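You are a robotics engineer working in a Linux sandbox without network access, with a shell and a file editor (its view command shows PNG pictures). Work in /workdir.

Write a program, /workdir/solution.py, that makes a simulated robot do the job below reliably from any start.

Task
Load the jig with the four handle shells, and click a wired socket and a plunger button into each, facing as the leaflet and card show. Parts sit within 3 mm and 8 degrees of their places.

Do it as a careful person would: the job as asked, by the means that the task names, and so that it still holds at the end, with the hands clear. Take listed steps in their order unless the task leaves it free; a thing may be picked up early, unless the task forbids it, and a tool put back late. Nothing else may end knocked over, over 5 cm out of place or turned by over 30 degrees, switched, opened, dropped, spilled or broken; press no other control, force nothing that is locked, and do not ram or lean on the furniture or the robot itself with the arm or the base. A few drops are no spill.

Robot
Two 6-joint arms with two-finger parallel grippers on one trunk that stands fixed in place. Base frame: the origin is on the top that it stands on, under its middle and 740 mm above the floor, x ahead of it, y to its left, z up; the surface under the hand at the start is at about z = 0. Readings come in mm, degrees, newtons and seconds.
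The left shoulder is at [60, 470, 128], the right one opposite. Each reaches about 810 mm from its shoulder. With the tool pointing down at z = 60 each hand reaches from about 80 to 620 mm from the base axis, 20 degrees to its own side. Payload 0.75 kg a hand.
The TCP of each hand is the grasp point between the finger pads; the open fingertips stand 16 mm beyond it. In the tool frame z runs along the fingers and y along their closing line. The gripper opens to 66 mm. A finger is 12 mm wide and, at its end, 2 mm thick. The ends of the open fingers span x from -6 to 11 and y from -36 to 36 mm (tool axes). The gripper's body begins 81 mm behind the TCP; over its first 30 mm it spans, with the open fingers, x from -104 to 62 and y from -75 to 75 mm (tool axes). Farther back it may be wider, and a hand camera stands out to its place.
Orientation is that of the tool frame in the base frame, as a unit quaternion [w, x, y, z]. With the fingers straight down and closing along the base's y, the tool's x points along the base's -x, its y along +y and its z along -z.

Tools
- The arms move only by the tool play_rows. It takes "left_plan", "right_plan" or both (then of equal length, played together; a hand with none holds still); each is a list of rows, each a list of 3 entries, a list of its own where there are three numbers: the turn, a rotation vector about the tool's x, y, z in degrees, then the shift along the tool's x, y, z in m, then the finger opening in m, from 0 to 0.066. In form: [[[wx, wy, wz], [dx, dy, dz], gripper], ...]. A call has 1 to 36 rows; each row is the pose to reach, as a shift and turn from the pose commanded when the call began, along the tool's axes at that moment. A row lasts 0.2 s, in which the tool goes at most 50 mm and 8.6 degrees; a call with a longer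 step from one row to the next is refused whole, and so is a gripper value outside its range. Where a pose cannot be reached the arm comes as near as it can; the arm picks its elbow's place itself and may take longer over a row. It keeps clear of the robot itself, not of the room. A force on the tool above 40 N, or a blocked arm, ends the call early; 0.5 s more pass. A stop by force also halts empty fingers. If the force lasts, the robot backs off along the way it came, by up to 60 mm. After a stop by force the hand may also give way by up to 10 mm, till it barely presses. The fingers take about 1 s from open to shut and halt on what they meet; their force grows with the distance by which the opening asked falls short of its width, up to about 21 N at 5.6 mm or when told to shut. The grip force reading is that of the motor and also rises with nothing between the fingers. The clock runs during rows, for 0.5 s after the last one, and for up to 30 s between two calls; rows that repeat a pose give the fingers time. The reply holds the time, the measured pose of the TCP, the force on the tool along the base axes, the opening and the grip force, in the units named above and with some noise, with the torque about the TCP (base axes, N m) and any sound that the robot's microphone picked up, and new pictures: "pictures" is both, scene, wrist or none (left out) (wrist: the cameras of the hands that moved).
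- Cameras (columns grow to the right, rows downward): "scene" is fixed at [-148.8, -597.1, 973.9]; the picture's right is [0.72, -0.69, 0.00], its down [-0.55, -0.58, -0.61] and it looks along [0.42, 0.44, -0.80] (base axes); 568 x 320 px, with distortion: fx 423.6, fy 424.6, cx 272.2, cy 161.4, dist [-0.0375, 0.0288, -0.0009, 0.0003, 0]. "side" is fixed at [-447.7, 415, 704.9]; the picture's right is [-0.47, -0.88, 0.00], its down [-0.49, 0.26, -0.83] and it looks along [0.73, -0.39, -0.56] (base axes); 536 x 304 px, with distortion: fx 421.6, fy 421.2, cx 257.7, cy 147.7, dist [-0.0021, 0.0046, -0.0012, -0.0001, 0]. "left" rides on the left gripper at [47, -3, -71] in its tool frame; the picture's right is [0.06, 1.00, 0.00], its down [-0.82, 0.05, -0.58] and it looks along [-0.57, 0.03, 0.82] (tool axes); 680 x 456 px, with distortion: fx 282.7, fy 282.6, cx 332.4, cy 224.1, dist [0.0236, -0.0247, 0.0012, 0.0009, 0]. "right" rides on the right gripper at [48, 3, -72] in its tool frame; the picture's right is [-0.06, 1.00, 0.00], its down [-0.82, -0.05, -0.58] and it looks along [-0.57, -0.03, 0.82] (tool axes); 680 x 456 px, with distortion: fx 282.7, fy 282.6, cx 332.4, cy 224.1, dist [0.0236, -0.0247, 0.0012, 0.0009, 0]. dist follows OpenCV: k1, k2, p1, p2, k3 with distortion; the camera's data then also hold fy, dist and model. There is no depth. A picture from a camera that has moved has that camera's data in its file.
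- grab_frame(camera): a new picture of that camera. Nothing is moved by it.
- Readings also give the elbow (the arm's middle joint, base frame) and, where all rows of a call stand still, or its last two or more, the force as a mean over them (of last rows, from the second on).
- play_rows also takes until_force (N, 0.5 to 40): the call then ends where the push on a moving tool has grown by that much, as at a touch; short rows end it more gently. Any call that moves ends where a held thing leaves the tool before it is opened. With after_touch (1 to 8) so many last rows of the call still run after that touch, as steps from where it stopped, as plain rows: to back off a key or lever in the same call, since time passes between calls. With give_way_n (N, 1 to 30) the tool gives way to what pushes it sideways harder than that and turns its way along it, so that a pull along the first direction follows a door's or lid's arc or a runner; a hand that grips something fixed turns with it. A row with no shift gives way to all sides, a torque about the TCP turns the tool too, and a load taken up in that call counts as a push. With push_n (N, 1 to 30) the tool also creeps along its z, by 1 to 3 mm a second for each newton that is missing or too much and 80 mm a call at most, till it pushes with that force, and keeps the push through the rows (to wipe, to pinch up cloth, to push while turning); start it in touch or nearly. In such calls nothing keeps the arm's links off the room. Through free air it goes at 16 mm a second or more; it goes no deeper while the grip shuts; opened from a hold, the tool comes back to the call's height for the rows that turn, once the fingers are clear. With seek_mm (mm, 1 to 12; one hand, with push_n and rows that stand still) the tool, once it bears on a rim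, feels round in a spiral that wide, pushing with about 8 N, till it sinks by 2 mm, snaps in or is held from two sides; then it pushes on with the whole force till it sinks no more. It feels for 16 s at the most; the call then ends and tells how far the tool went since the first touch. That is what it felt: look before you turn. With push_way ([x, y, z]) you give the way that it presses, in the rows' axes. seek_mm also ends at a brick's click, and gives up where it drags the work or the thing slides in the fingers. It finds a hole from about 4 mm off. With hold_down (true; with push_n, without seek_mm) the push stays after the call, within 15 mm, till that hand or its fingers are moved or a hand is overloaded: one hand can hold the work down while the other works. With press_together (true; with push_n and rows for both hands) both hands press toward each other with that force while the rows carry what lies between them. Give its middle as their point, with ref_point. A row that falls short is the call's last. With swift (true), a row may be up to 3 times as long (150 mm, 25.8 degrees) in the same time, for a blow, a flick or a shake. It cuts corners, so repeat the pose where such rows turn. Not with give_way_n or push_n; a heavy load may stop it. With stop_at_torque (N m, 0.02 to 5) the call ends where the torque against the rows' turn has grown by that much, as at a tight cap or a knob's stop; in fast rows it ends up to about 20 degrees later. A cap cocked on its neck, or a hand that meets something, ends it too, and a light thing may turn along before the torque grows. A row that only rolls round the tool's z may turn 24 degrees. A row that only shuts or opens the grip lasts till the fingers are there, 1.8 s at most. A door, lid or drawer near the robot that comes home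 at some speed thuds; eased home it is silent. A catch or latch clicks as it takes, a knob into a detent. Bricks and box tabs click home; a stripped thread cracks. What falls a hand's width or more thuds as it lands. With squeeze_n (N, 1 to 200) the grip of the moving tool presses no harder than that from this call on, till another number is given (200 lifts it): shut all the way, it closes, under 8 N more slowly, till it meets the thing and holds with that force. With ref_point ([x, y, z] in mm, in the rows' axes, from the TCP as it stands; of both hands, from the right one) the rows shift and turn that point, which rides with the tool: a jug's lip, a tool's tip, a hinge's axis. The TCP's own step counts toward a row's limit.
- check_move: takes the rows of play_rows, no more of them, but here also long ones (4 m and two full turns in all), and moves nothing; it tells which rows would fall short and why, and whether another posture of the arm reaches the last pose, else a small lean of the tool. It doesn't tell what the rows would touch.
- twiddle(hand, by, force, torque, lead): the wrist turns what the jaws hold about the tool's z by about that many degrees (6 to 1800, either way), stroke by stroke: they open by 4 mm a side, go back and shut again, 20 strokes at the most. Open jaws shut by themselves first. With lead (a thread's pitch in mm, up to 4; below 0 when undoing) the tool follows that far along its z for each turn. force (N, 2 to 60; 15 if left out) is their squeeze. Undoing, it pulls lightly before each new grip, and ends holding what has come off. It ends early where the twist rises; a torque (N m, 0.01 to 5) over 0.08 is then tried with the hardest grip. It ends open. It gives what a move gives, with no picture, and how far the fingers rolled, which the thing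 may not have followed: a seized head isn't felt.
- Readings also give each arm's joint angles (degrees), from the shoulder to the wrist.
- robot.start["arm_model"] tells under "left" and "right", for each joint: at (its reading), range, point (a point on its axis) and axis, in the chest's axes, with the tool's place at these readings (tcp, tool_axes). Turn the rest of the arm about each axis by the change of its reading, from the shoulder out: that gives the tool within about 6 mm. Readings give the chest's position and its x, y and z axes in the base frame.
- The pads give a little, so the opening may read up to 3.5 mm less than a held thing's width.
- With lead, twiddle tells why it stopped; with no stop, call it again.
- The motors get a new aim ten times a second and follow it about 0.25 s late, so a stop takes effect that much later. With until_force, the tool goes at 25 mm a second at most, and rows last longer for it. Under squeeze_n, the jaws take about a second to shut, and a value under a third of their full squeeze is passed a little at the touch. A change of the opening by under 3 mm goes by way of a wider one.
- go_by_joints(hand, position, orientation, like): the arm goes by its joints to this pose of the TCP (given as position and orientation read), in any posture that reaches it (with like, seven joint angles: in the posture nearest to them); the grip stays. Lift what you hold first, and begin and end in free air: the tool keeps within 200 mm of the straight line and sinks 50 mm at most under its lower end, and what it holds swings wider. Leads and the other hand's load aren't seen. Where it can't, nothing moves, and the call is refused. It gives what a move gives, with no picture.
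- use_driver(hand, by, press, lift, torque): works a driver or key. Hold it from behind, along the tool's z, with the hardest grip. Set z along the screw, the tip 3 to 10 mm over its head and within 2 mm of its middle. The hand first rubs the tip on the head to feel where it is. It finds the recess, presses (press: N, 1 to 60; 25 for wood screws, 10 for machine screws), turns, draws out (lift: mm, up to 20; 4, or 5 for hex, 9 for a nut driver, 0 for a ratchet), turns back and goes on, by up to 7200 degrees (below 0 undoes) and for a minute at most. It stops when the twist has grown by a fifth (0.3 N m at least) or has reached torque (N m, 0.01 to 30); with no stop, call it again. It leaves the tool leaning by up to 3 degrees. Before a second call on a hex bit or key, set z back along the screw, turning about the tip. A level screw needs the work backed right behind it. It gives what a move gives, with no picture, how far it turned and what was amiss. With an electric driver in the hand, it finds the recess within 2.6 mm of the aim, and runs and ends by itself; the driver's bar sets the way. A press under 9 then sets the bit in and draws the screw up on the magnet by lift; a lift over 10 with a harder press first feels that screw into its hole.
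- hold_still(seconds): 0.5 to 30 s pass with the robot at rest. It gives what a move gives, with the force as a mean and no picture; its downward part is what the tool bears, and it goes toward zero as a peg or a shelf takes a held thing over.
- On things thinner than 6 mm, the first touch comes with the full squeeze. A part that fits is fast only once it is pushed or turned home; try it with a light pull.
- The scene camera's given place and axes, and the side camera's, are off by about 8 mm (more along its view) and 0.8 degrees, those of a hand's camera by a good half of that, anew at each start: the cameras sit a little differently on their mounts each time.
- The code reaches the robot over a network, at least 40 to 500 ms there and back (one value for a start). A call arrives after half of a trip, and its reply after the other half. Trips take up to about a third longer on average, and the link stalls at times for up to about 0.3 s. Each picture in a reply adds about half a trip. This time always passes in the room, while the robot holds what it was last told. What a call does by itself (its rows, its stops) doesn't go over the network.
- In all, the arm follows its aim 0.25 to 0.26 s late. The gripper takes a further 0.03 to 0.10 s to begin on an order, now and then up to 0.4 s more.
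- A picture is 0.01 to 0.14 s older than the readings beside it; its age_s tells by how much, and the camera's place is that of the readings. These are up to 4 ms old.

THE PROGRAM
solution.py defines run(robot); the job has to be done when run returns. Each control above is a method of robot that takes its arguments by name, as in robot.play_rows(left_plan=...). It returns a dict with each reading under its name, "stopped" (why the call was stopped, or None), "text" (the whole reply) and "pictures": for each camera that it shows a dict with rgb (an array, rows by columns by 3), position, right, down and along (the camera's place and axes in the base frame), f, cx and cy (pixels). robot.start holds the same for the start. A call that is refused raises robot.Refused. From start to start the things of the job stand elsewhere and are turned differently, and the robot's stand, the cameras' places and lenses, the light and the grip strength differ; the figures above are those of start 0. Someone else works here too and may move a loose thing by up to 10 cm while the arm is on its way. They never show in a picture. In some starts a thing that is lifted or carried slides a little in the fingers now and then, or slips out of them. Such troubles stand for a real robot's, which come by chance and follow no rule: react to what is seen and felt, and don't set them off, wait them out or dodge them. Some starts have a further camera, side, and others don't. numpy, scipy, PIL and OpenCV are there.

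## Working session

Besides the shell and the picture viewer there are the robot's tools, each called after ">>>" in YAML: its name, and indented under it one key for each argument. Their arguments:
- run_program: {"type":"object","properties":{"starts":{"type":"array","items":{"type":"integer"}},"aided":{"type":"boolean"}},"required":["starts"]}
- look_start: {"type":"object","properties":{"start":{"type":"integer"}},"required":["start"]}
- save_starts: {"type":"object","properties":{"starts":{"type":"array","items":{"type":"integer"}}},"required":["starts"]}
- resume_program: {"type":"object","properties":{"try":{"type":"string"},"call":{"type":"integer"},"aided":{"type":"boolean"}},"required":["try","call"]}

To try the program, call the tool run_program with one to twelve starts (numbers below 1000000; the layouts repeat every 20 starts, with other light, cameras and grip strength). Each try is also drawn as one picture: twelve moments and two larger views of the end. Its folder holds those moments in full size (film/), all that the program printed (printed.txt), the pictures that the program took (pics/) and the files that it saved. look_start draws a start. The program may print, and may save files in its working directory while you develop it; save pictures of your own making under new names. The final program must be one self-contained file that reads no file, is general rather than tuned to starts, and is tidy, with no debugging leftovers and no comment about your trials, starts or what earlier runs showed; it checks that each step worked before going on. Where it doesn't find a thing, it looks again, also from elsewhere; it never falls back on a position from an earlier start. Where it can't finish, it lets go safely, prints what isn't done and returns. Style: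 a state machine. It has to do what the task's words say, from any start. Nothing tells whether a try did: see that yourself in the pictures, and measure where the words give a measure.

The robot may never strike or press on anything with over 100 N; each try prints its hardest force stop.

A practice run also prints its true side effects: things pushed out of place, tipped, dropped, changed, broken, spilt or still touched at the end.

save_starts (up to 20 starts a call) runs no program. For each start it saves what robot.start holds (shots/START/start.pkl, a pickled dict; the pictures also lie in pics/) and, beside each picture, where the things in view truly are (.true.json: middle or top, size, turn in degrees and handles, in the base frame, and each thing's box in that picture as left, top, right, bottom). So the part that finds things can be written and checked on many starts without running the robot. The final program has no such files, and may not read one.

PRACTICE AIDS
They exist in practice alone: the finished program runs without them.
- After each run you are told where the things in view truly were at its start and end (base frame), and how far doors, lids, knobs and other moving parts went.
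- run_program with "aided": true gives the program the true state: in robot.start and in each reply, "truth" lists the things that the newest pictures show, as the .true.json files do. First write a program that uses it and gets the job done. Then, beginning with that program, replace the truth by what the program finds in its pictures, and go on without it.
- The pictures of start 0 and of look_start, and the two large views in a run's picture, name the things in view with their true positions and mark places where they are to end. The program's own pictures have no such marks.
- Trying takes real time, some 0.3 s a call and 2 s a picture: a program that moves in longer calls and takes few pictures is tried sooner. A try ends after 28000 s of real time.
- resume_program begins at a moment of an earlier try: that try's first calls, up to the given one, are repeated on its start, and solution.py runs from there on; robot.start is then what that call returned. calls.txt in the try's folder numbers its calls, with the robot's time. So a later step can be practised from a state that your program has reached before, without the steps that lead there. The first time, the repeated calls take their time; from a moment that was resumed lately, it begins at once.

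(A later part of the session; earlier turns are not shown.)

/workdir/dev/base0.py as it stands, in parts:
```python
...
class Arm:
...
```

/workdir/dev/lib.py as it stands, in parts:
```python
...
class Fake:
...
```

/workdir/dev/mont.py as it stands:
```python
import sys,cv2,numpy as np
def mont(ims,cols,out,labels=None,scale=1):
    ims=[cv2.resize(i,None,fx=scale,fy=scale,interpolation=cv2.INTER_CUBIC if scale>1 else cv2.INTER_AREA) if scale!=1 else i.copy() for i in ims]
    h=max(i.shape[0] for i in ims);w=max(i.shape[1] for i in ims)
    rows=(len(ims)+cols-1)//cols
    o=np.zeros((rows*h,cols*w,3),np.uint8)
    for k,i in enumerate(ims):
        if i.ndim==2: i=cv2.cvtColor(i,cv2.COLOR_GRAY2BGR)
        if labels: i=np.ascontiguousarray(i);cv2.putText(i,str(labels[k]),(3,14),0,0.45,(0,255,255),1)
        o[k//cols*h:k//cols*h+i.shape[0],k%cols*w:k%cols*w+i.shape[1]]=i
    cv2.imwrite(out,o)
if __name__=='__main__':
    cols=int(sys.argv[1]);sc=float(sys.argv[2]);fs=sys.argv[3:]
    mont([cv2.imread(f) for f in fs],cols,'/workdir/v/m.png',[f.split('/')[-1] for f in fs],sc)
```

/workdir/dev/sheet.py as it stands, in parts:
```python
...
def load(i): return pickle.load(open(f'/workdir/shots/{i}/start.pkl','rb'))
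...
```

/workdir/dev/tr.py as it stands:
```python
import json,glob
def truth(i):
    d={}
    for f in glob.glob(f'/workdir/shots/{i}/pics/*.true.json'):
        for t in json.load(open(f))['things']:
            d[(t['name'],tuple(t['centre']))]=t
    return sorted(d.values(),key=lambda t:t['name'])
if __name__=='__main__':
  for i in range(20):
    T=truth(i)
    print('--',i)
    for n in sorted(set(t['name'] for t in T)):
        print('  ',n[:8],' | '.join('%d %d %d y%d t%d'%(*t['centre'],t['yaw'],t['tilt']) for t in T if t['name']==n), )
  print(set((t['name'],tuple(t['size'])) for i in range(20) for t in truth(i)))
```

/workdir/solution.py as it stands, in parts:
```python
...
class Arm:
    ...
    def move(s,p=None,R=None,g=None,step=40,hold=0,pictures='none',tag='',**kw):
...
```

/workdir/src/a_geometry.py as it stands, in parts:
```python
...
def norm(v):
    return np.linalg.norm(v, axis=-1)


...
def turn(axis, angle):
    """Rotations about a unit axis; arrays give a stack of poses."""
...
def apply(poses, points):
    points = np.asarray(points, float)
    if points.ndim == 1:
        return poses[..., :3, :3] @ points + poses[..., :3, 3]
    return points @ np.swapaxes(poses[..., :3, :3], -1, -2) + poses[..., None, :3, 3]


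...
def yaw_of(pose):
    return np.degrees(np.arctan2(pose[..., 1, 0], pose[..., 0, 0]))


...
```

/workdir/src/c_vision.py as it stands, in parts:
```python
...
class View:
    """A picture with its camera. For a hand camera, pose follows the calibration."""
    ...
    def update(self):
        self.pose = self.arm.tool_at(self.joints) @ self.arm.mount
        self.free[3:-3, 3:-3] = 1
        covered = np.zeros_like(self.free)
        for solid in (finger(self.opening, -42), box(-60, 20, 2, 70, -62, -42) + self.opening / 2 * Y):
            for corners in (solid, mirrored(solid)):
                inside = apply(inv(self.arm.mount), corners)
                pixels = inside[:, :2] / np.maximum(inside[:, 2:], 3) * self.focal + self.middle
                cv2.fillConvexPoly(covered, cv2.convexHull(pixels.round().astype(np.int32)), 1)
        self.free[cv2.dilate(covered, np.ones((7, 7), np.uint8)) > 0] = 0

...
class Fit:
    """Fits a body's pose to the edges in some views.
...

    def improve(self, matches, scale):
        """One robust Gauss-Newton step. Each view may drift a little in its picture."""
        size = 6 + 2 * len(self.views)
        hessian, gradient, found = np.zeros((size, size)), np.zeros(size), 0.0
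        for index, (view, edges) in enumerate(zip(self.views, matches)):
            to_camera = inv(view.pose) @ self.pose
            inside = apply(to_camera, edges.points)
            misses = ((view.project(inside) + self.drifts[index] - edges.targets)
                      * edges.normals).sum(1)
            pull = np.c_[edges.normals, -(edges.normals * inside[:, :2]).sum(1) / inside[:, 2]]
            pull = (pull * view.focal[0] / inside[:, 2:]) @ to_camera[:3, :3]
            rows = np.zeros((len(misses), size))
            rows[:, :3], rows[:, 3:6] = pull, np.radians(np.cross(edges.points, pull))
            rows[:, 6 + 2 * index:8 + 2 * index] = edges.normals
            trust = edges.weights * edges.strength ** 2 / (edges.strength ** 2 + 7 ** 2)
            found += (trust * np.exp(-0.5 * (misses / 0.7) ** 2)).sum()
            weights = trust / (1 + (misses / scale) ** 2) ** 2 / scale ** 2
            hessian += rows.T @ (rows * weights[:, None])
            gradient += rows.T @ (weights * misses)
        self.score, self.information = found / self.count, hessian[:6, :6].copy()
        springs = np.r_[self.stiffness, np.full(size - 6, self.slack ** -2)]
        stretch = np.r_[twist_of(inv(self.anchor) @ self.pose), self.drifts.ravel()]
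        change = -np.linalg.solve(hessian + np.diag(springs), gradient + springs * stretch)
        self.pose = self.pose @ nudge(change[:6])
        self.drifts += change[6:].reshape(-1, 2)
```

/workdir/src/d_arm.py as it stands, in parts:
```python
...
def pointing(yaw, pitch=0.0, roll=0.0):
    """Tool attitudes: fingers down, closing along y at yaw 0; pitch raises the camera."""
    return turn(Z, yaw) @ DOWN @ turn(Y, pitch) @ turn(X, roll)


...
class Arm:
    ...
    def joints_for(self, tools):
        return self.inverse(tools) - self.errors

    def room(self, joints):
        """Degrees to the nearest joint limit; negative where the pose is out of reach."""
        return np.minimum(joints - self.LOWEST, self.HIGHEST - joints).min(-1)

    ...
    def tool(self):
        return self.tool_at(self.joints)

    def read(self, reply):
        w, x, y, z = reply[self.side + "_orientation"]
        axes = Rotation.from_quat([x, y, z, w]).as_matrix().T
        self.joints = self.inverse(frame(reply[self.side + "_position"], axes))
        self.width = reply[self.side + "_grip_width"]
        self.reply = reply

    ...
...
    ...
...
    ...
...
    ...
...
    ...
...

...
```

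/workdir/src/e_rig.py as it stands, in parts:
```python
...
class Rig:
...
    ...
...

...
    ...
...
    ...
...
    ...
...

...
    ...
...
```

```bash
        lengths = np.abs(np.diff(knots, axis=0)).max(1) + 1e-6
        marks = np.r_[0, lengths.cumsum()]
        fine = np.union1d(marks, np.arange(0, marks[-1], 0.5))
        dense = np.stack([np.interp(fine, marks, column) for column in knots.T], 1)
        poses = self.chain(dense)[2]
        steps = twist_of(inv(poses[:-1]) @ poses[1:])
        effort = np.r_[0, np.maximum(norm(steps[:, :3]) / stride, norm(steps[:, 3:]) / 6.5).cumsum()]
        effort += np.arange(len(effort)) * 1e-9
        stops = np.linspace(0, effort[-1], int(effort[-1]) + 2)[1:]
        return np.stack([np.interp(stops, effort, column) for column in dense.T], 1)

    def play(self, commands, stride=40.0, rest=1, picture=False, **options):
        """Send joint commands as they are. Returns the text of all replies."""
        commands, heard = self.subdivide(commands, stride), ""
        while len(commands):
            rows = self.rows_through(commands)
            reached, commands = commands[len(rows) - 1], commands[len(rows):]
            last = len(commands) == 0
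            if last:
                rows += [rows[-1]] * min(rest, 36 - len(rows))
            before = self.joints
            self.read(self.robot.play_rows(**{self.side + "_plan": rows}, **options,
                                           pictures="wrist" if picture and last else "none"))
            self.command, heard = reached, heard + self.reply["text"]
            if self.reply["stopped"] or np.abs(self.joints - reached).max() > 9:
                self.heading = np.sign(self.joints - before)
                self.resynchronise()
                raise Trouble(f"the {self.side} arm was stopped: {self.reply['stopped']}")
        return heard

    def resynchronise(self):
        """After a stop the commanded pose is not known; command an absolute one."""
        pose = move(z=12) @ self.chain(self.joints)[2]
        x, y, z, w = Rotation.from_matrix(pose[:3, :3]).as_quat()
        self.command = self.joints.copy()
        try:
            self.read(self.robot.go_by_joints(hand=self.side, position=pose[:3, 3].tolist(),
                                              orientation=[w, x, y, z],
                                              like=self.reply[self.side + "_joint angles"]))
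            self.command = self.inverse(pose)
        except self.robot.Refused:
            pass

    def follow(self, path, learn=True, **options):
        """Move through joint readings, commanding each joint ahead by its friction lag."""
        commands, command, here = [], self.command, self.joints
        heading, run = self.heading.copy(), np.zeros(6)
        for joints in np.atleast_2d(path):
            step = joints - here
            moving = np.abs(step) > np.where(step * heading > 0, 0.025, 0.07)
            run = np.where(moving, np.where(step * heading > 0, run, 0) + np.abs(step), run)
            heading = np.where(moving, np.sign(step), heading)
            command = np.where(moving, joints - np.where(heading > 0, *self.lags[::-1]), command)
            here = np.where(moving, joints, here)
            commands.append(command)
        self.heading = heading
        heard = self.play(np.array(commands), **options)
        if learn:
            way, each = (heading > 0).astype(int), np.arange(6)
            surprise = self.joints - self.command - self.lags[way, each]
            self.lags[way, each] += np.clip(surprise, -0.6, 0.6) * 0.6 * (run > 0)
        return heard

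    def glide(self, goal, **options):
        """Move the tool along a straight line."""
        here = self.tool
        gap = twist_of(inv(here) @ goal)
        shares = np.linspace(0, 1, int(max(norm(gap[:3]) / 6, norm(gap[3:]) / 3)) + 2)[1:]
        path = self.joints_for(here @ nudge(gap * shares[:, None]))
        if self.room(path[-1]) < -2 or np.abs(np.diff(path, axis=0, prepend=[self.joints])).max() > 30:
            raise Trouble(f"a pose is out of the {self.side} arm's reach")
        return self.follow(path, **options)

    def settle(self, goal, across=0.4, height=0.8, tries=5):
        """Correct until the fingertips are at the goal."""
        for _ in range(tries):
            miss = apply(self.tool, TIP) - apply(goal, TIP)
            if norm(miss[:2]) < across and abs(miss[2]) < height:
                break
            self.glide(goal)

    def grip(self, opening, **options):
        self.opening = float(np.clip(opening, 0, WIDE))
        return self.play(self.command, rest=6, **options)

    def photograph(self):
        self.play(self.command, picture=True)
        return View(self.reply["pictures"][self.side], self, self.width)


E
cat > e_rig.py <<'E'
# --------------------------------------------------------------------------- calibration

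def jig_edges(edges):
    """The blocks against the plate, and the rim of the plate's top."""
    rim = (edges.inner == WHITE) & (edges.outer == OPEN_AIR) & (edges.points[:, 2] > -0.01)
    return rim | ((edges.inner == BLACK) & (edges.outer != BLACK))


def finger_edges(edges):
    return (edges.outer == OPEN_AIR) & (edges.points[:, 2] > -14)


def top_view(view, image, z, area, scale):
    """An image resampled on the level z; rows run along x and columns along y."""
    xs, ys = np.meshgrid(np.arange(*area[:2], scale), np.arange(*area[2:], scale), indexing="ij")
    pixels = view.pixels(np.stack([xs, ys, np.full(xs.shape, z)], -1))
    return sample(image, pixels), view.shows(pixels)


def stencil(solids, values, yaw, scale, radius):
    """Solids drawn from above with the given values, to be matched against a top view."""
    half = int(radius / scale)
    image = np.zeros((2 * half + 1, 2 * half + 1), np.float32)
    for corners, value in zip(solids, values):
        flat = apply(turn(Z, yaw), corners)[:, 1::-1] / scale + half
        cv2.fillConvexPoly(image, cv2.convexHull((flat * 16).astype(np.int32)), value, shift=4)
    return image


def correlate(image, kernel):
    return cv2.filter2D(image, -1, kernel, borderType=cv2.BORDER_CONSTANT)


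def peaks_of(scores, radius, count):
    """Indices of the best local maxima in a stack of score maps, as (layer, row, column)."""
    best = scores.max(0)
    rows, columns = np.nonzero((best == ndimage.maximum_filter(best, 2 * radius + 1)) & (best > 0))
    order = np.argsort(-best[rows, columns])[:count]
    return [(scores[:, r, c].argmax(), r, c) for r, c in zip(rows[order], columns[order])]


class Rig:
    """Works out the joints' reading errors, the cameras' mounts and the jig's pose."""

    SPREADS = np.array([0.5, 0.5, 0.5, 3, 3, 3, 5, 5, 5, 0.6, 0.6, 0.6])

    def __init__(self, arms):
        self.arms, self.sightings = arms, []
        self.values, self.jig = np.zeros(27), None

    def sightings_of(self, arm):
        return sum(s[0] is arm and s[1] is not None for s in self.sightings)

    def add(self, view, fit, joints, noise):
        """Keep a fit made in the camera's frame; noise is how well the arm's model can hold."""
        axes, origin = fit.pose[:3, :3].T, fit.pose[:3, 3]
        carry = np.kron(np.eye(2), axes)
        carry[:3, 3:] = axes @ np.radians(np.cross(np.eye(3), origin)).T
        spread = inv(fit.information / 4 + 1e-4 * np.eye(6))
        spread += carry @ np.diag(np.repeat(noise, 3) ** 2) @ carry.T
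        self.sightings.append((view.arm, joints, inv(fit.pose), np.linalg.cholesky(inv(spread)).T))
        self.solve()

    def misfits(self, values):
        jigs = move(values[:, 0], values[:, 1], PLATE_TOP) @ turn(Z, values[:, 2])
        result = []
        for arm, joints, unseen, weights in self.sightings:
            own = values[:, 3 + 12 * self.arms.index(arm):][:, :12]
            thing = np.eye(4) if joints is None else inv(arm.chain(joints + own[:, :6])[2]) @ jigs
            result.append(twist_of(unseen @ inv(arm.told_mount @ nudge(own[:, 6:])) @ thing)
                          @ weights.T)
        return np.stack(result, 1)

    def solve(self):
        springs = np.r_[np.full(3, 1e-6), np.tile(self.SPREADS, 2) ** -2]
        for _ in range(3):
            misfits = self.misfits(self.values + np.r_[np.zeros((1, 27)), np.eye(27) * 1e-3])
            trust = (1 + (misfits[0] ** 2).sum(1) / 40) ** -0.5
            misfits = (misfits * trust[:, None]).reshape(28, -1)
            slopes = (misfits[1:] - misfits[0]) / 1e-3
            self.values -= np.linalg.solve(slopes @ slopes.T + np.diag(springs),
                                           slopes @ misfits[0] + springs * self.values)
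        for arm, own in zip(self.arms, self.values[3:].reshape(2, 12)):
            arm.errors, arm.mount = own[:6].copy(), arm.told_mount @ nudge(own[6:])
        if self.jig is not None:
            self.jig = move(*self.values[:2], PLATE_TOP) @ turn(Z, self.values[2])

    def see_fingers(self, view):
        bare = view.placed(np.eye(4))
        bare.free = np.pad(np.ones_like(view.free)[3:-3, 3:-3], 3)
        body, pose = fingers(view.opening), inv(view.arm.mount)
        pose = self.best_shift(body, pose, bare, finger_edges, 32)
        fit = Fit(body, pose, [bare], (16, 12, 8, 5, 3, 2), (pose, (5, 5, 5, 0.7, 0.7, 0.7)),
                  select=finger_edges, slack=0.01)
        if fit.score > 0.5:
            self.add(view, fit, None, (0.1, 0.15))
        return fit

    @staticmethod
    def best_shift(body, pose, view, select, reach):
        """Shift a pose across the picture to where its edges fit best."""
        edges = Edges(body, pose, view, step=8)
        edges.keep(select(edges))
        if len(edges.pixels) < 10:
            return pose
        grey = np.log(cv2.GaussianBlur(view.image.mean(2), (0, 0), 1.5) + 20)
        shifts = np.stack(combinations(*[np.arange(-reach, reach + 1, 2)] * 2), 1)
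        at = edges.pixels + shifts[:, None]
        steps = sample(grey, at - 2.5 * edges.normals) - sample(grey, at + 2.5 * edges.normals)
        best = shifts[(np.clip(steps * edges.signatures().sum(1), -1, 1) @ edges.weights).argmax()]
        depth = np.median(apply(pose, edges.points)[:, 2])
        return move(*(best / view.focal * depth)) @ pose

    def fit_jig(self, view, jig, reach, screens=()):
        bare, pose = view.placed(np.eye(4)), inv(view.pose) @ jig
        screens = [(body, inv(view.pose) @ place) for body, place in screens]
        if reach > 4:
            pose = self.best_shift(JIG, pose, bare, jig_edges, reach)
        return Fit(JIG, pose, [bare], (10, 7, 5, 3, 2) if reach > 4 else (4, 2.5, 2), screens=screens,
                   select=jig_edges, step=6, slack=0.01)

    def search_jig(self, view):
        """Fits of the jig from the best matches of its dark blocks in a top view."""
        area, scale, yaws = (0, 600, -400, 400), 3, np.arange(-45, 46, 5)
        grey, shown = top_view(view, view.image.min(2), PLATE_TOP + 4, area, scale)
        plate = ndimage.grey_closing(grey, 9)
        marks = np.where(shown, (plate - grey) * plate / 255, 0).astype(np.float32)
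        solids = [corners for corners, _ in JIG.solids]
        kernels = [stencil(solids, [-0.15] + [1.0] * 32, yaw, scale, 175) for yaw in yaws]
        scores = np.array([correlate(cv2.GaussianBlur(marks, (0, 0), 1.2), k) for k in kernels])
        return [self.fit_jig(view, move(area[0] + r * scale, area[2] + c * scale, PLATE_TOP)
                             @ turn(Z, yaws[k]), 10) for k, r, c in peaks_of(scores, 8, 5)]

    def see_jig(self, view, screens=()):
        view.update()
        known = self.sightings_of(view.arm)
        fits = [] if self.jig is None else [self.fit_jig(view, self.jig, 4 if known > 3 else 24, screens)]
        if known == 0:
            fits += self.search_jig(view)
        fit = max(fits, key=lambda f: f.score * min(f.count, 250), default=None)
        if fit is not None and fit.score > (0.5 if known else 0.6) and fit.count > (80 if known else 200):
            if self.jig is None:
                self.jig = view.pose @ fit.pose
                self.values[:3] = *self.jig[:2, 3], yaw_of(self.jig)
            self.add(view, fit, view.joints, (0.25, 0.07))
        return fit


E
cat > /workdir/dev/lib.py <<'E'
import sys,glob,pickle,os,time
sys.path.insert(0,'/workdir/dev')
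from mont import mont
for f in sorted(glob.glob('/workdir/src/[a-y]_*.py')): exec(compile(open(f).read(),f,'exec'),globals())
np.set_printoptions(suppress=True,precision=2,linewidth=170)
OUT='/workdir/v/m.png'
class Fake:
    class Refused(Exception): pass
    def __init__(s,start): s.start=start
def draw(view,uvs=(),c=None,r=None,k=2,gam=1,mask=False):
    im=view.rgb[:,:,::-1].copy();x0=y0=0
    if mask: im[view.free==0]=im[view.free==0]//2+np.array([0,0,90],np.uint8)
    if c is not None:
        x0,y0=int(c[0]-r),int(c[1]-r);im=cv2.warpAffine(im,np.float32([[1,0,-x0],[0,1,-y0]]),(2*r,2*r))
    im=cv2.resize((255*(im/255.)**gam).astype(np.uint8),None,fx=k,fy=k,interpolation=cv2.INTER_CUBIC)
    for uv,col in zip(uvs,[(0,255,255),(0,0,255),(255,255,0),(255,0,255),(0,255,0)]*9):
        for u in np.reshape(uv,(-1,2)): cv2.circle(im,tuple((((u-[x0,y0]+.5)*k-.5)*8).round().astype(int).tolist()),4,col,-1,cv2.LINE_AA,3)
    return im
E
cd /workdir/dev; cat > t1.py <<'E'
from lib import *
ims=[]
for run in ('005_start3','005_start13'):
    L=pickle.load(open(f'/workdir/runs/{run}/log.pkl','rb'));rb=Fake(L[0][4]);arms=[Arm(rb,s) for s in ('left','right')];rig=Rig(arms)
    for a in arms:
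        V=[View(r['pictures'][a.side],a,r[a.side+'_grip_width']) for t,s,p,R,r in L[1:] if s==a.side and r.get('pictures')]
        t=time.process_time()
        f=[rig.see_fingers(v) for v in V[:4]];print(a.side,[(round(x.score,2),int(x.count)) for x in f],rig.values[3+12*arms.index(a):][:12],time.process_time()-t)
        f=[rig.see_jig(v) for v in V[4:16]];print(' '.join('%.2f/%d'%(x.score,x.count) for x in f),time.process_time()-t);print(rig.values[:3],rig.values[3+12*arms.index(a):][:12])
        for v in (V[0],V[2],V[4]): v.update();ims.append(draw(v,k=1,gam=.5,mask=True))
    print(norm(rig.misfits(rig.values[None])[0]))
mont(ims[:6],3,OUT,scale=.8)
E
python t1.py
```

```text
left [(np.float64(0.95), 126), (np.float64(0.92), 117), (np.float64(0.91), 107), (np.float64(0.91), 106)] [ 0.    0.    0.    0.    0.    0.   -0.81  0.02 -3.4   0.13 -0.44 -0.3 ] 0.07747057899999998
0.76/256 0.90/392 0.90/380 0.88/408 0.85/470 0.77/286 0.85/446 0.88/527 0.91/491 0.86/491 0.85/517 0.87/566 0.5531285750000001
[313.62  52.53  -0.39] [-0.   -0.08 -0.13 -1.28  0.36 -0.8  -0.51  0.17 -3.35  0.07 -0.64 -0.31]
right [(np.float64(0.68), 145), (np.float64(0.89), 143), (np.float64(0.85), 130), (np.float64(0.92), 137)] [ 0.    0.    0.    0.    0.    0.   -2.25 -2.64  6.1   0.3  -0.42 -0.09] 0.11293067700000003
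0.77/266 0.21/202 0.14/216 0.17/286 0.15/252 0.19/305 0.20/430 0.17/205 0.14/232 0.15/403 0.24/315 0.82/88 0.6542103719999999
[325.51  60.18   1.28] [-1.87 -2.38 -0.81 -6.06  6.9  -2.98 -2.52 -2.66  6.07  0.27 -0.26 -0.09]
[ 1.34  1.1   1.23  1.5   1.92  1.56  1.54  1.69  2.22  1.66  1.97  1.37  0.79  2.33  1.42  1.84  3.8   1.1   0.72  3.59 67.38 11.24]
left [(np.float64(0.88), 122), (np.float64(0.84), 113), (np.float64(0.8), 103), (np.float64(0.77), 96)] [ 0.    0.    0.    0.    0.    0.   -2.72  1.55 -5.63 -0.09  0.06  0.01] 0.07531552799999996
0.63/479 0.58/361 0.82/430 0.71/493 0.66/284 0.72/195 0.75/219 0.63/256 0.76/371 0.64/379 0.83/209 0.64/238 0.5623025029999997
[209.64 -70.8   -0.55] [-0.   -0.04  0.1  -1.72  0.45  2.93 -2.63  1.58 -5.62 -0.02 -0.05  0.  ]
right [(np.float64(0.82), 159), (np.float64(0.87), 149), (np.float64(0.87), 134), (np.float64(0.84), 120)] [ 0.    0.    0.    0.    0.    0.    1.81 -0.42  8.2   0.46 -0.03 -0.1 ] 0.12233042499999991
0.64/474 0.24/368 0.29/451 0.16/492 0.13/426 0.85/528 0.22/396 0.16/409 0.28/354 0.17/397 0.26/488 0.33/394 0.7908757610000001
[225.12 -65.81   1.18] [-2.23 -1.64 -0.23 -4.11  8.74 -4.31  1.57 -0.4   8.18  0.47  0.13 -0.1 ]
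[ 0.6   0.95  0.86  1.35  1.07  2.64  1.22  1.3   2.65  2.12  1.71  2.85  1.35  1.79  2.22  1.83  0.65  1.19  1.65  2.35 62.24 97.36]
```

View /workdir/v/m.png

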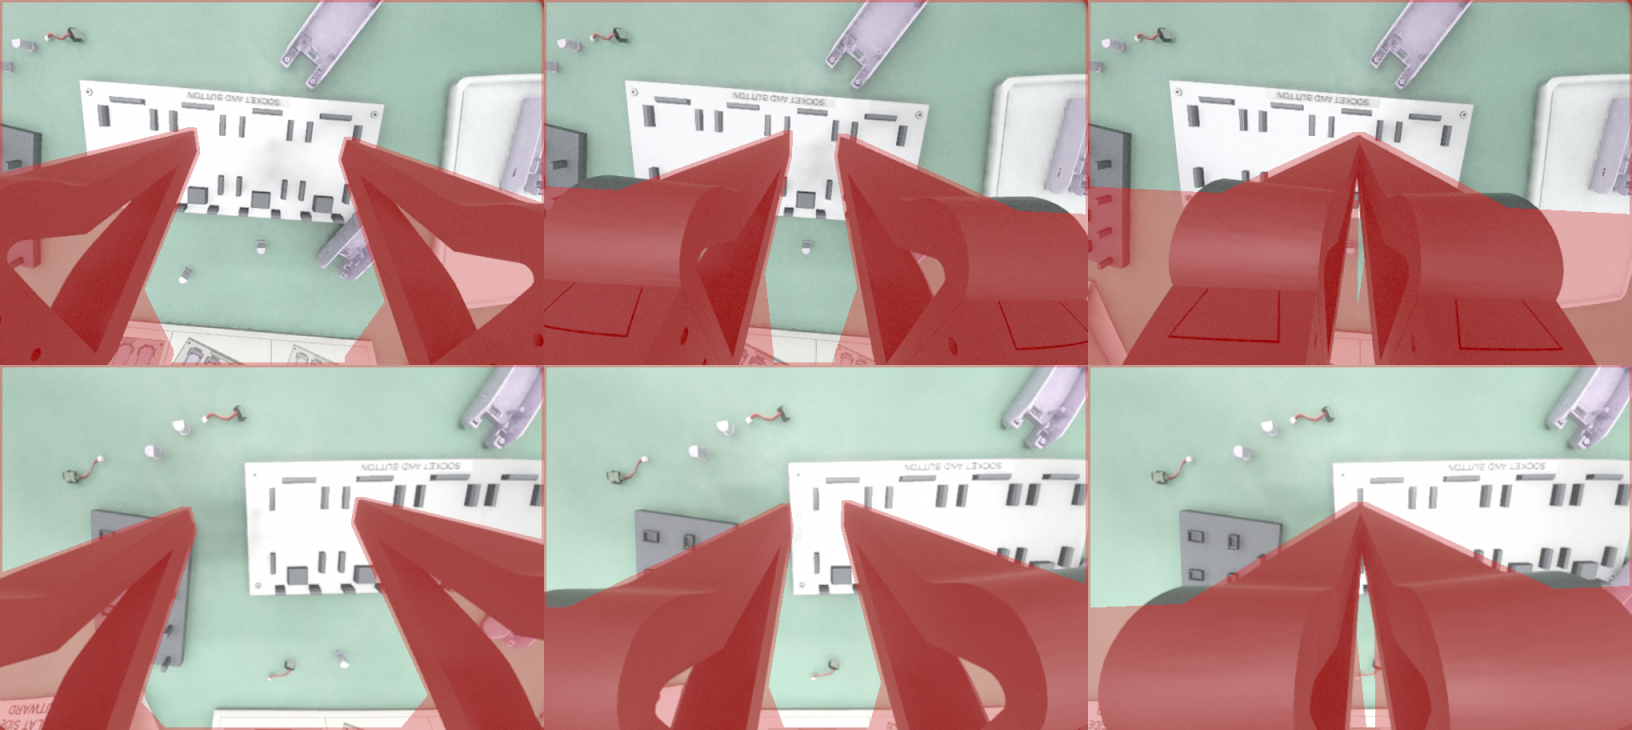

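```bash
cd /workdir/dev; cat > t1.py <<'E'
from lib import *
ims=[]
for run in ('005_start3','005_start13'):
    L=pickle.load(open(f'/workdir/runs/{run}/log.pkl','rb'));rb=Fake(L[0][4]);arms=[Arm(rb,s) for s in ('left','right')]
    for a in arms:
        rig=Rig(arms)
        V=[View(r['pictures'][a.side],a,r[a.side+'_grip_width']) for t,s,p,R,r in L[1:] if s==a.side and r.get('pictures')]
        f=[rig.see_fingers(v) for v in V[:4]]
        f=[rig.see_jig(v) for v in V[4:24]];print(' '.join('%.2f/%d'%(x.score,x.count) for x in f));print(rig.values[:3],rig.values[3+12*arms.index(a):][:12])
        print(norm(rig.misfits(rig.values[None])[0]))
E
python t1.py
```

```text
0.76/256 0.90/392 0.90/380 0.88/408 0.85/470 0.77/286 0.85/446 0.88/527 0.91/491 0.86/491 0.85/517 0.87/566 0.87/408 0.84/394 0.91/411 0.87/462 0.86/541 0.89/440 0.85/363 0.81/564
[313.5   52.38  -0.39] [-0.   -0.11 -0.12 -1.31  0.35 -0.78 -0.54  0.29 -3.3   0.12 -0.64 -0.31]
[1.76 1.41 1.59 1.77 2.22 1.26 1.59 1.75 2.38 1.31 1.24 1.49 1.   2.53 1.35 1.79 1.61 1.47 1.49 0.86 0.99 0.56 1.59 2.85]
0.77/266 0.77/183 0.88/177 0.63/237 0.85/242 0.64/255 0.72/341 0.75/194 0.79/199 0.73/351 0.67/284 0.82/86 0.85/109 0.75/252 0.75/124 0.74/197 0.72/41 0.92/237 0.73/180 0.90/272
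[318.26 129.51   0.26] [ 0.   -0.28  0.12  1.11 -1.52 -2.81 -2.66 -2.51  6.1   0.32 -0.03 -0.07]
[4.   1.6  1.44 3.74 1.55 1.12 1.39 2.34 1.28 1.06 0.96 0.6  1.28 1.32 1.93 2.34 1.73 1.21 1.66 1.84 1.45 1.19 3.03]
0.63/479 0.58/361 0.82/430 0.71/493 0.66/284 0.72/195 0.75/219 0.63/256 0.76/371 0.64/379 0.83/209 0.64/238 0.63/262 0.72/333 0.58/279 0.72/208 0.69/376 0.63/236 0.77/340 0.82/316
[209.4  -70.82  -0.61] [-0.   -0.04  0.09 -1.74  0.48  2.99 -2.68  1.64 -5.62 -0.   -0.03  0.  ]
[0.58 0.89 0.84 1.35 1.61 2.59 1.4  1.15 2.54 2.08 2.11 2.72 1.03 2.27 2.25 1.66 2.31 1.57 2.49 1.24 1.49 3.03 2.06 5.3 ]
0.64/474 0.82/367 0.80/494 0.81/519 0.83/450 0.85/530 0.84/368 0.84/424 0.86/328 0.90/338 0.84/474 0.83/385 0.89/328 0.80/458 0.84/387 0.87/445 0.81/447 0.89/252 0.89/324 0.80/395
[209.36   8.9    0.5 ] [ 0.    0.08 -0.09  2.24  0.55 -2.35  1.83 -0.54  8.27  0.51  0.01 -0.09]
[ 1.05  1.17  1.84  2.51 16.76  0.84  1.64  1.9   1.35  3.43  1.63  1.09  2.21  1.27  1.52  0.55  0.77  1.06  2.07  1.12  0.98  0.8   1.45  6.81]
```

```bash
cd /workdir/src; df -h /workdir | tail -1; python - <<'E'
s=open('e_rig.py').read()
a=s.index('    def see_jig');
s=s[:a]+'''    def see_jig(self, view, screens=()):
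        view.update()
        known = self.sightings_of(view.arm)
        if self.jig is None:
            fit = max(self.search_jig(view), key=Fit.merit, default=None)
            if fit is None:
                return None
            # The nests repeat, so the fit has to beat those that lie one nest aside.
            fits = [self.fit_jig(view, view.pose @ fit.pose @ move(y=y), 4) for y in (-72, 0, 72)]
            second, fit = sorted(fits, key=Fit.merit)[1:]
            if fit.score < 0.55 or fit.merit() < second.merit() + 25:
                return None
            self.jig = view.pose @ fit.pose
            self.values[:3] = *self.jig[:2, 3], yaw_of(self.jig)
        else:
            fit = self.fit_jig(view, self.jig, 4 if known > 3 else 32, screens)
            if fit.score < 0.5 or fit.count < (80 if known else 150):
                return None
        self.add(view, fit, view.joints, (0.25, 0.07))
        return fit


'''
s=s.replace("SPREADS = np.array([0.5,","SPREADS = np.array([0.7,")
open('e_rig.py','w').write(s)
s=open('c_vision.py').read()
s=s.replace("box(-60, 20, 2, 70, -62, -42)","box(-60, 22, 2, 60, -62, -42)")
s=s.replace('''    def improve(self''','''    def merit(self):
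        """Edges that are found count for the fit, and those that are missed against it."""
        return (self.score - 0.35) * self.count

    def improve(self''')
open('c_vision.py','w').write(s)
E
cd /workdir/dev; cat > rec.py <<'E'

import pickle, time, traceback
class Rec:
    def __init__(s,robot): s._r=robot;s.start=robot.start;s.Refused=robot.Refused;s.log=[];s.f=open('dev.txt','w')
    def __getattr__(s,name):
        def call(**k):
            try: r=getattr(s._r,name)(**k)
            except s.Refused as e:
                s.log.append((name,k,e.args));s.say('REFUSED',name,e);raise
            s.log.append((name,k,{**r,'pictures':{c:{a:b for a,b in p.items() if a!='rgb'} for c,p in (r.get('pictures') or {}).items()}} if isinstance(r,dict) else r))
            return r
        return call
    def say(s,*a): print('[%d]'%len(s.log),*a,file=s.f,flush=True)
    def close(s): pickle.dump((s.start,s.log,getattr(s,'extra',None)),open('log.pkl','wb'))
np.set_printoptions(suppress=True,precision=2,linewidth=170)
_run=run
def run(robot):
    global say
    r=Rec(robot);say=r.say
    try: _run(r)
    except Exception: traceback.print_exc()
    finally: r.close()
E
cat >> lib.py <<'E'
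def load(run):
    d=sorted(glob.glob(f'/workdir/runs/{run}*'))[-1];start,log,extra=pickle.load(open(d+'/log.pkl','rb'))
    files=sorted(f for f in glob.glob(d+'/pics/*.png') if not os.path.basename(f).startswith('000'))
    n=0
    for name,k,r in log:
        if isinstance(r,dict):
            for c in r['pictures']: r['pictures'][c]['file']=files[n];assert c in files[n][-10:],(c,files[n]);n+=1
    return start,log,extra
def withrgb(p): return {**p,'rgb':cv2.imread(p['file'])[:,:,::-1].copy()}
E
cat > s1.py <<'E'
STATIONS = [(330, 100, 220, 0, 15), (190, 100, 220, 0, 15), (260, 150, 200, -90, 0), (370, 100, 220, 0, -12),
            (280, 60, 200, 80, 25), (300, 330, 220, 80, 15), (330, 440, 220, 80, 10), (90, 220, 220, -175, 10)]
def park(a): a.follow(a.joints_for(move(300,a.sign*420,260)@pointing(0)))
def hop(a,goal,z=150):
    q=a.joints_for(goal)
    if a.room(q)<0: say('unreachable');return False
    here=a.tool
    if here[2,3]<z-5: a.glide(move(z=z-here[2,3])@here)
    if goal[2,3]<z:
        a.follow(a.joints_for(move(z=z-goal[2,3])@goal));a.glide(goal,rest=2)
    else: a.follow(q,rest=2)
    say('at',a.side,goal[:3,3],'miss',a.tool[:3,3]-goal[:3,3],'dq',a.joints-q)
    return True
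def survey(robot):
    arms=[Arm(robot,s) for s in ('left','right')];rig=Rig(arms);robot.extra=tags=[]
    def snap(a,tag):
        v=a.photograph();tags.append((len(robot.log)-1,a.side,tag));return v
    for a in arms:
        v=View(robot.start['pictures'][a.side],a,a.width);f=rig.see_fingers(v);j=rig.see_jig(v);say('start',f.score,j and (j.score,j.count))
    park(arms[1])
    for a in arms:
        for k,(x,y,z,yaw,pitch) in enumerate(STATIONS):
            if not hop(a,move(x,a.sign*y,z)@pointing(a.sign*yaw,pitch)): continue
            if k==0:
                a.grip(14);f=rig.see_fingers(snap(a,'fing'));a.grip(66);say('fing',f.score)
            v=snap(a,'survey')
            if k in(1,5): say('fing',rig.see_fingers(v).score)
            j=rig.see_jig(v);say('jig',j and (j.score,j.count),rig.values[:3],a.errors)
        park(a)
    return arms,rig,snap
def aim(target,att,dist,up):
    d=apply(turn(Y,up),[-.574,0,.819]);cam=np.array([47.5,0,-71.5])
    return move(*(np.array(target)-att[:3,:3]@(cam+d*dist)))@att
E
cat > s2.py <<'E'
def run(robot):
    arms,rig,snap=survey(robot);L,R=arms
    for a,name,c,low in ((L,'shell',(350,89,14),34),(R,'socket',(332,-103,6),28),(R,'button',(352,-38,10),28),(R,'lying',(314,-330,5),20)):
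        for yaw in (-150,-90,-30,30,90,150):
            for pitch,up in ((22,12),(-24,14)):
                att=pointing(yaw-a.sign*60,pitch)
                for d in range(70,200,4):
                    g=aim(c,att,d,up)
                    if apply(g,TIP)[2]>low+4: break
                try:
                    if hop(a,g,z=70): snap(a,name)
                except Trouble as e: say(e)
        hop(a,move(z=120)@a.tool);park(a)
    # pictures of the left hand from the right camera
    for yaw in (0,90,-90):
        hop(L,move(280,130,130)@pointing(yaw))
        for z in (130,230):
            g=aim((280,130,z+50),pointing(90,-55),250,15)
            if hop(R,g): snap(R,'hand');robot.extra.append(('tool',L.tool))
    park(R)
    a=L;hop(a,move(250,200,150)@pointing(0))
    say('check',robot.check_move(left_plan=[[[0,0,0],[-.5,0,0],.066]])['text'][:600])
    say('check',robot.check_move(left_plan=[[[0,0,0],[-.01,0,0],.066]])['text'][:600])
    say('check',robot.check_move(left_plan=[[[0,0,0],[.25,-.2,0],.066]])['text'][:600])
    for k in range(3):
        q=a.joints.copy();a.resynchronise();say('sync',a.joints-q,a.joints-a.command,a.reply['text'][:200 if k==0 else 0])
        a.play(a.command,rest=3);say('  after',a.joints-a.command)
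        hop(a,move(250+20*k,200,150)@pointing(0))
    rng=np.random.default_rng(0)
    for k in range(8):
        g=move(280+rng.uniform(-20,20),50+rng.uniform(-60,60),70)@pointing(0);hop(a,g,z=110)
        for i in range(4): a.glide(g);say('   settle',apply(a.tool,TIP)-apply(g,TIP))
        for i in range(3): g=move(z=-3)@g;a.glide(g);say('   down',apply(a.tool,TIP)-apply(g,TIP))
        robot.hold_still(seconds=5);a.play(a.command);say('   creep',apply(a.tool,TIP)-apply(g,TIP))
    say(a.lags)
E
cat ../src/[a-y]_*.py s1.py s2.py rec.py > ../solution.py; python -c "import ast;ast.parse(open('/workdir/solution.py').read())"; python -c "
import tr
for t in tr.truth(13): print(t['name'],t['centre'],t['yaw'],t['tilt'])"
```

```text
/dev/vda        252G  1.8G   80G   3% /
detail card [533.0, -390.0, 133.0] -86.0 0
handle shell [28.0, 189.0, 14.0] 105.0 0
handle shell [223.0, 282.0, 24.0] -91.0 0
handle shell [291.0, 278.0, 24.0] -86.0 0
handle shell [350.0, 89.0, 14.0] 70.0 0
leaflet [529.0, 31.0, 133.0] -85.0 0
long parts block [238.0, -243.0, 14.0] -101.0 0
narrow foam tray [257.0, 280.0, 8.0] -88.0 0
plunger button [368.0, -261.0, 10.0] -134.0 0
plunger button [354.0, -221.0, 10.0] 97.0 0
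plunger button [314.0, -330.0, 4.0] -44.0 92
plunger button [352.0, -38.0, 10.0] 121.0 0
wired socket [127.0, -110.0, 2.0] -100.0 29
wired socket [332.0, -103.0, 2.0] -75.0 29
wired socket [191.0, -353.0, 2.0] 58.0 29
wired socket [123.0, -262.0, 2.0] -159.0 29
```

>>> run_program:
  starts: [13]

```text
start 13: the program ran to its end; ended at 611 s after 361 calls; force stops 0; side effects: none; picture: runs/006_start13/film.png
truly, at the start (base frame, mm): handle shell middle [28.0, 189.0, 14.0], turned 105.0 degrees; handle shell middle [223.0, 282.0, 24.0], turned -91.0 degrees; handle shell middle [291.0, 278.0, 24.0], turned -86.0 degrees; handle shell middle [350.0, 89.0, 14.0], turned 70.0 degrees; wired socket middle [127.0, -110.0, 2.0], turned -100.0 degrees; plunger button middle [368.0, -261.0, 10.0], turned -134.0 degrees; wired socket middle [332.0, -103.0, 2.0], turned -75.0 degrees; plunger button middle [354.0, -221.0, 10.0], turned 97.0 degrees; wired socket middle [191.0, -353.0, 2.0], turned 58.0 degrees; plunger button middle [314.0, -330.0, 4.0], turned -44.0 degrees; wired socket middle [123.0, -262.0, 2.0], turned -159.0 degrees; plunger button middle [352.0, -38.0, 10.0], turned 121.0 degrees; leaflet middle [529.0, 31.0, 133.0], turned -85.0 degrees; long parts block middle [238.0, -243.0, 14.0], turned -101.0 degrees; detail card middle [533.0, -390.0, 133.0], turned -86.0 degrees; narrow foam tray middle [257.0, 280.0, 8.0], turned -88.0 degrees
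truly, at the end (base frame, mm): handle shell middle [28.0, 189.0, 14.0], turned 105.0 degrees; handle shell middle [223.0, 282.0, 24.0], turned -91.0 degrees; handle shell middle [291.0, 278.0, 24.0], turned -86.0 degrees; handle shell middle [350.0, 89.0, 14.0], turned 70.0 degrees; wired socket middle [127.0, -110.0, 2.0], turned -100.0 degrees; plunger button middle [368.0, -261.0, 10.0], turned -134.0 degrees; wired socket middle [332.0, -103.0, 2.0], turned -75.0 degrees; plunger button middle [354.0, -221.0, 10.0], turned 97.0 degrees; wired socket middle [191.0, -353.0, 2.0], turned 58.0 degrees; plunger button middle [314.0, -330.0, 4.0], turned -44.0 degrees; wired socket middle [123.0, -262.0, 2.0], turned -159.0 degrees; plunger button middle [352.0, -38.0, 10.0], turned 121.0 degrees; leaflet middle [542.0, 32.0, 133.0], turned -87.0 degrees; long parts block middle [238.0, -243.0, 14.0], turned -101.0 degrees; narrow foam tray middle [257.0, 280.0, 8.0], turned -88.0 degrees; detail card middle [533.0, -390.0, 133.0], turned -86.0 degrees
```

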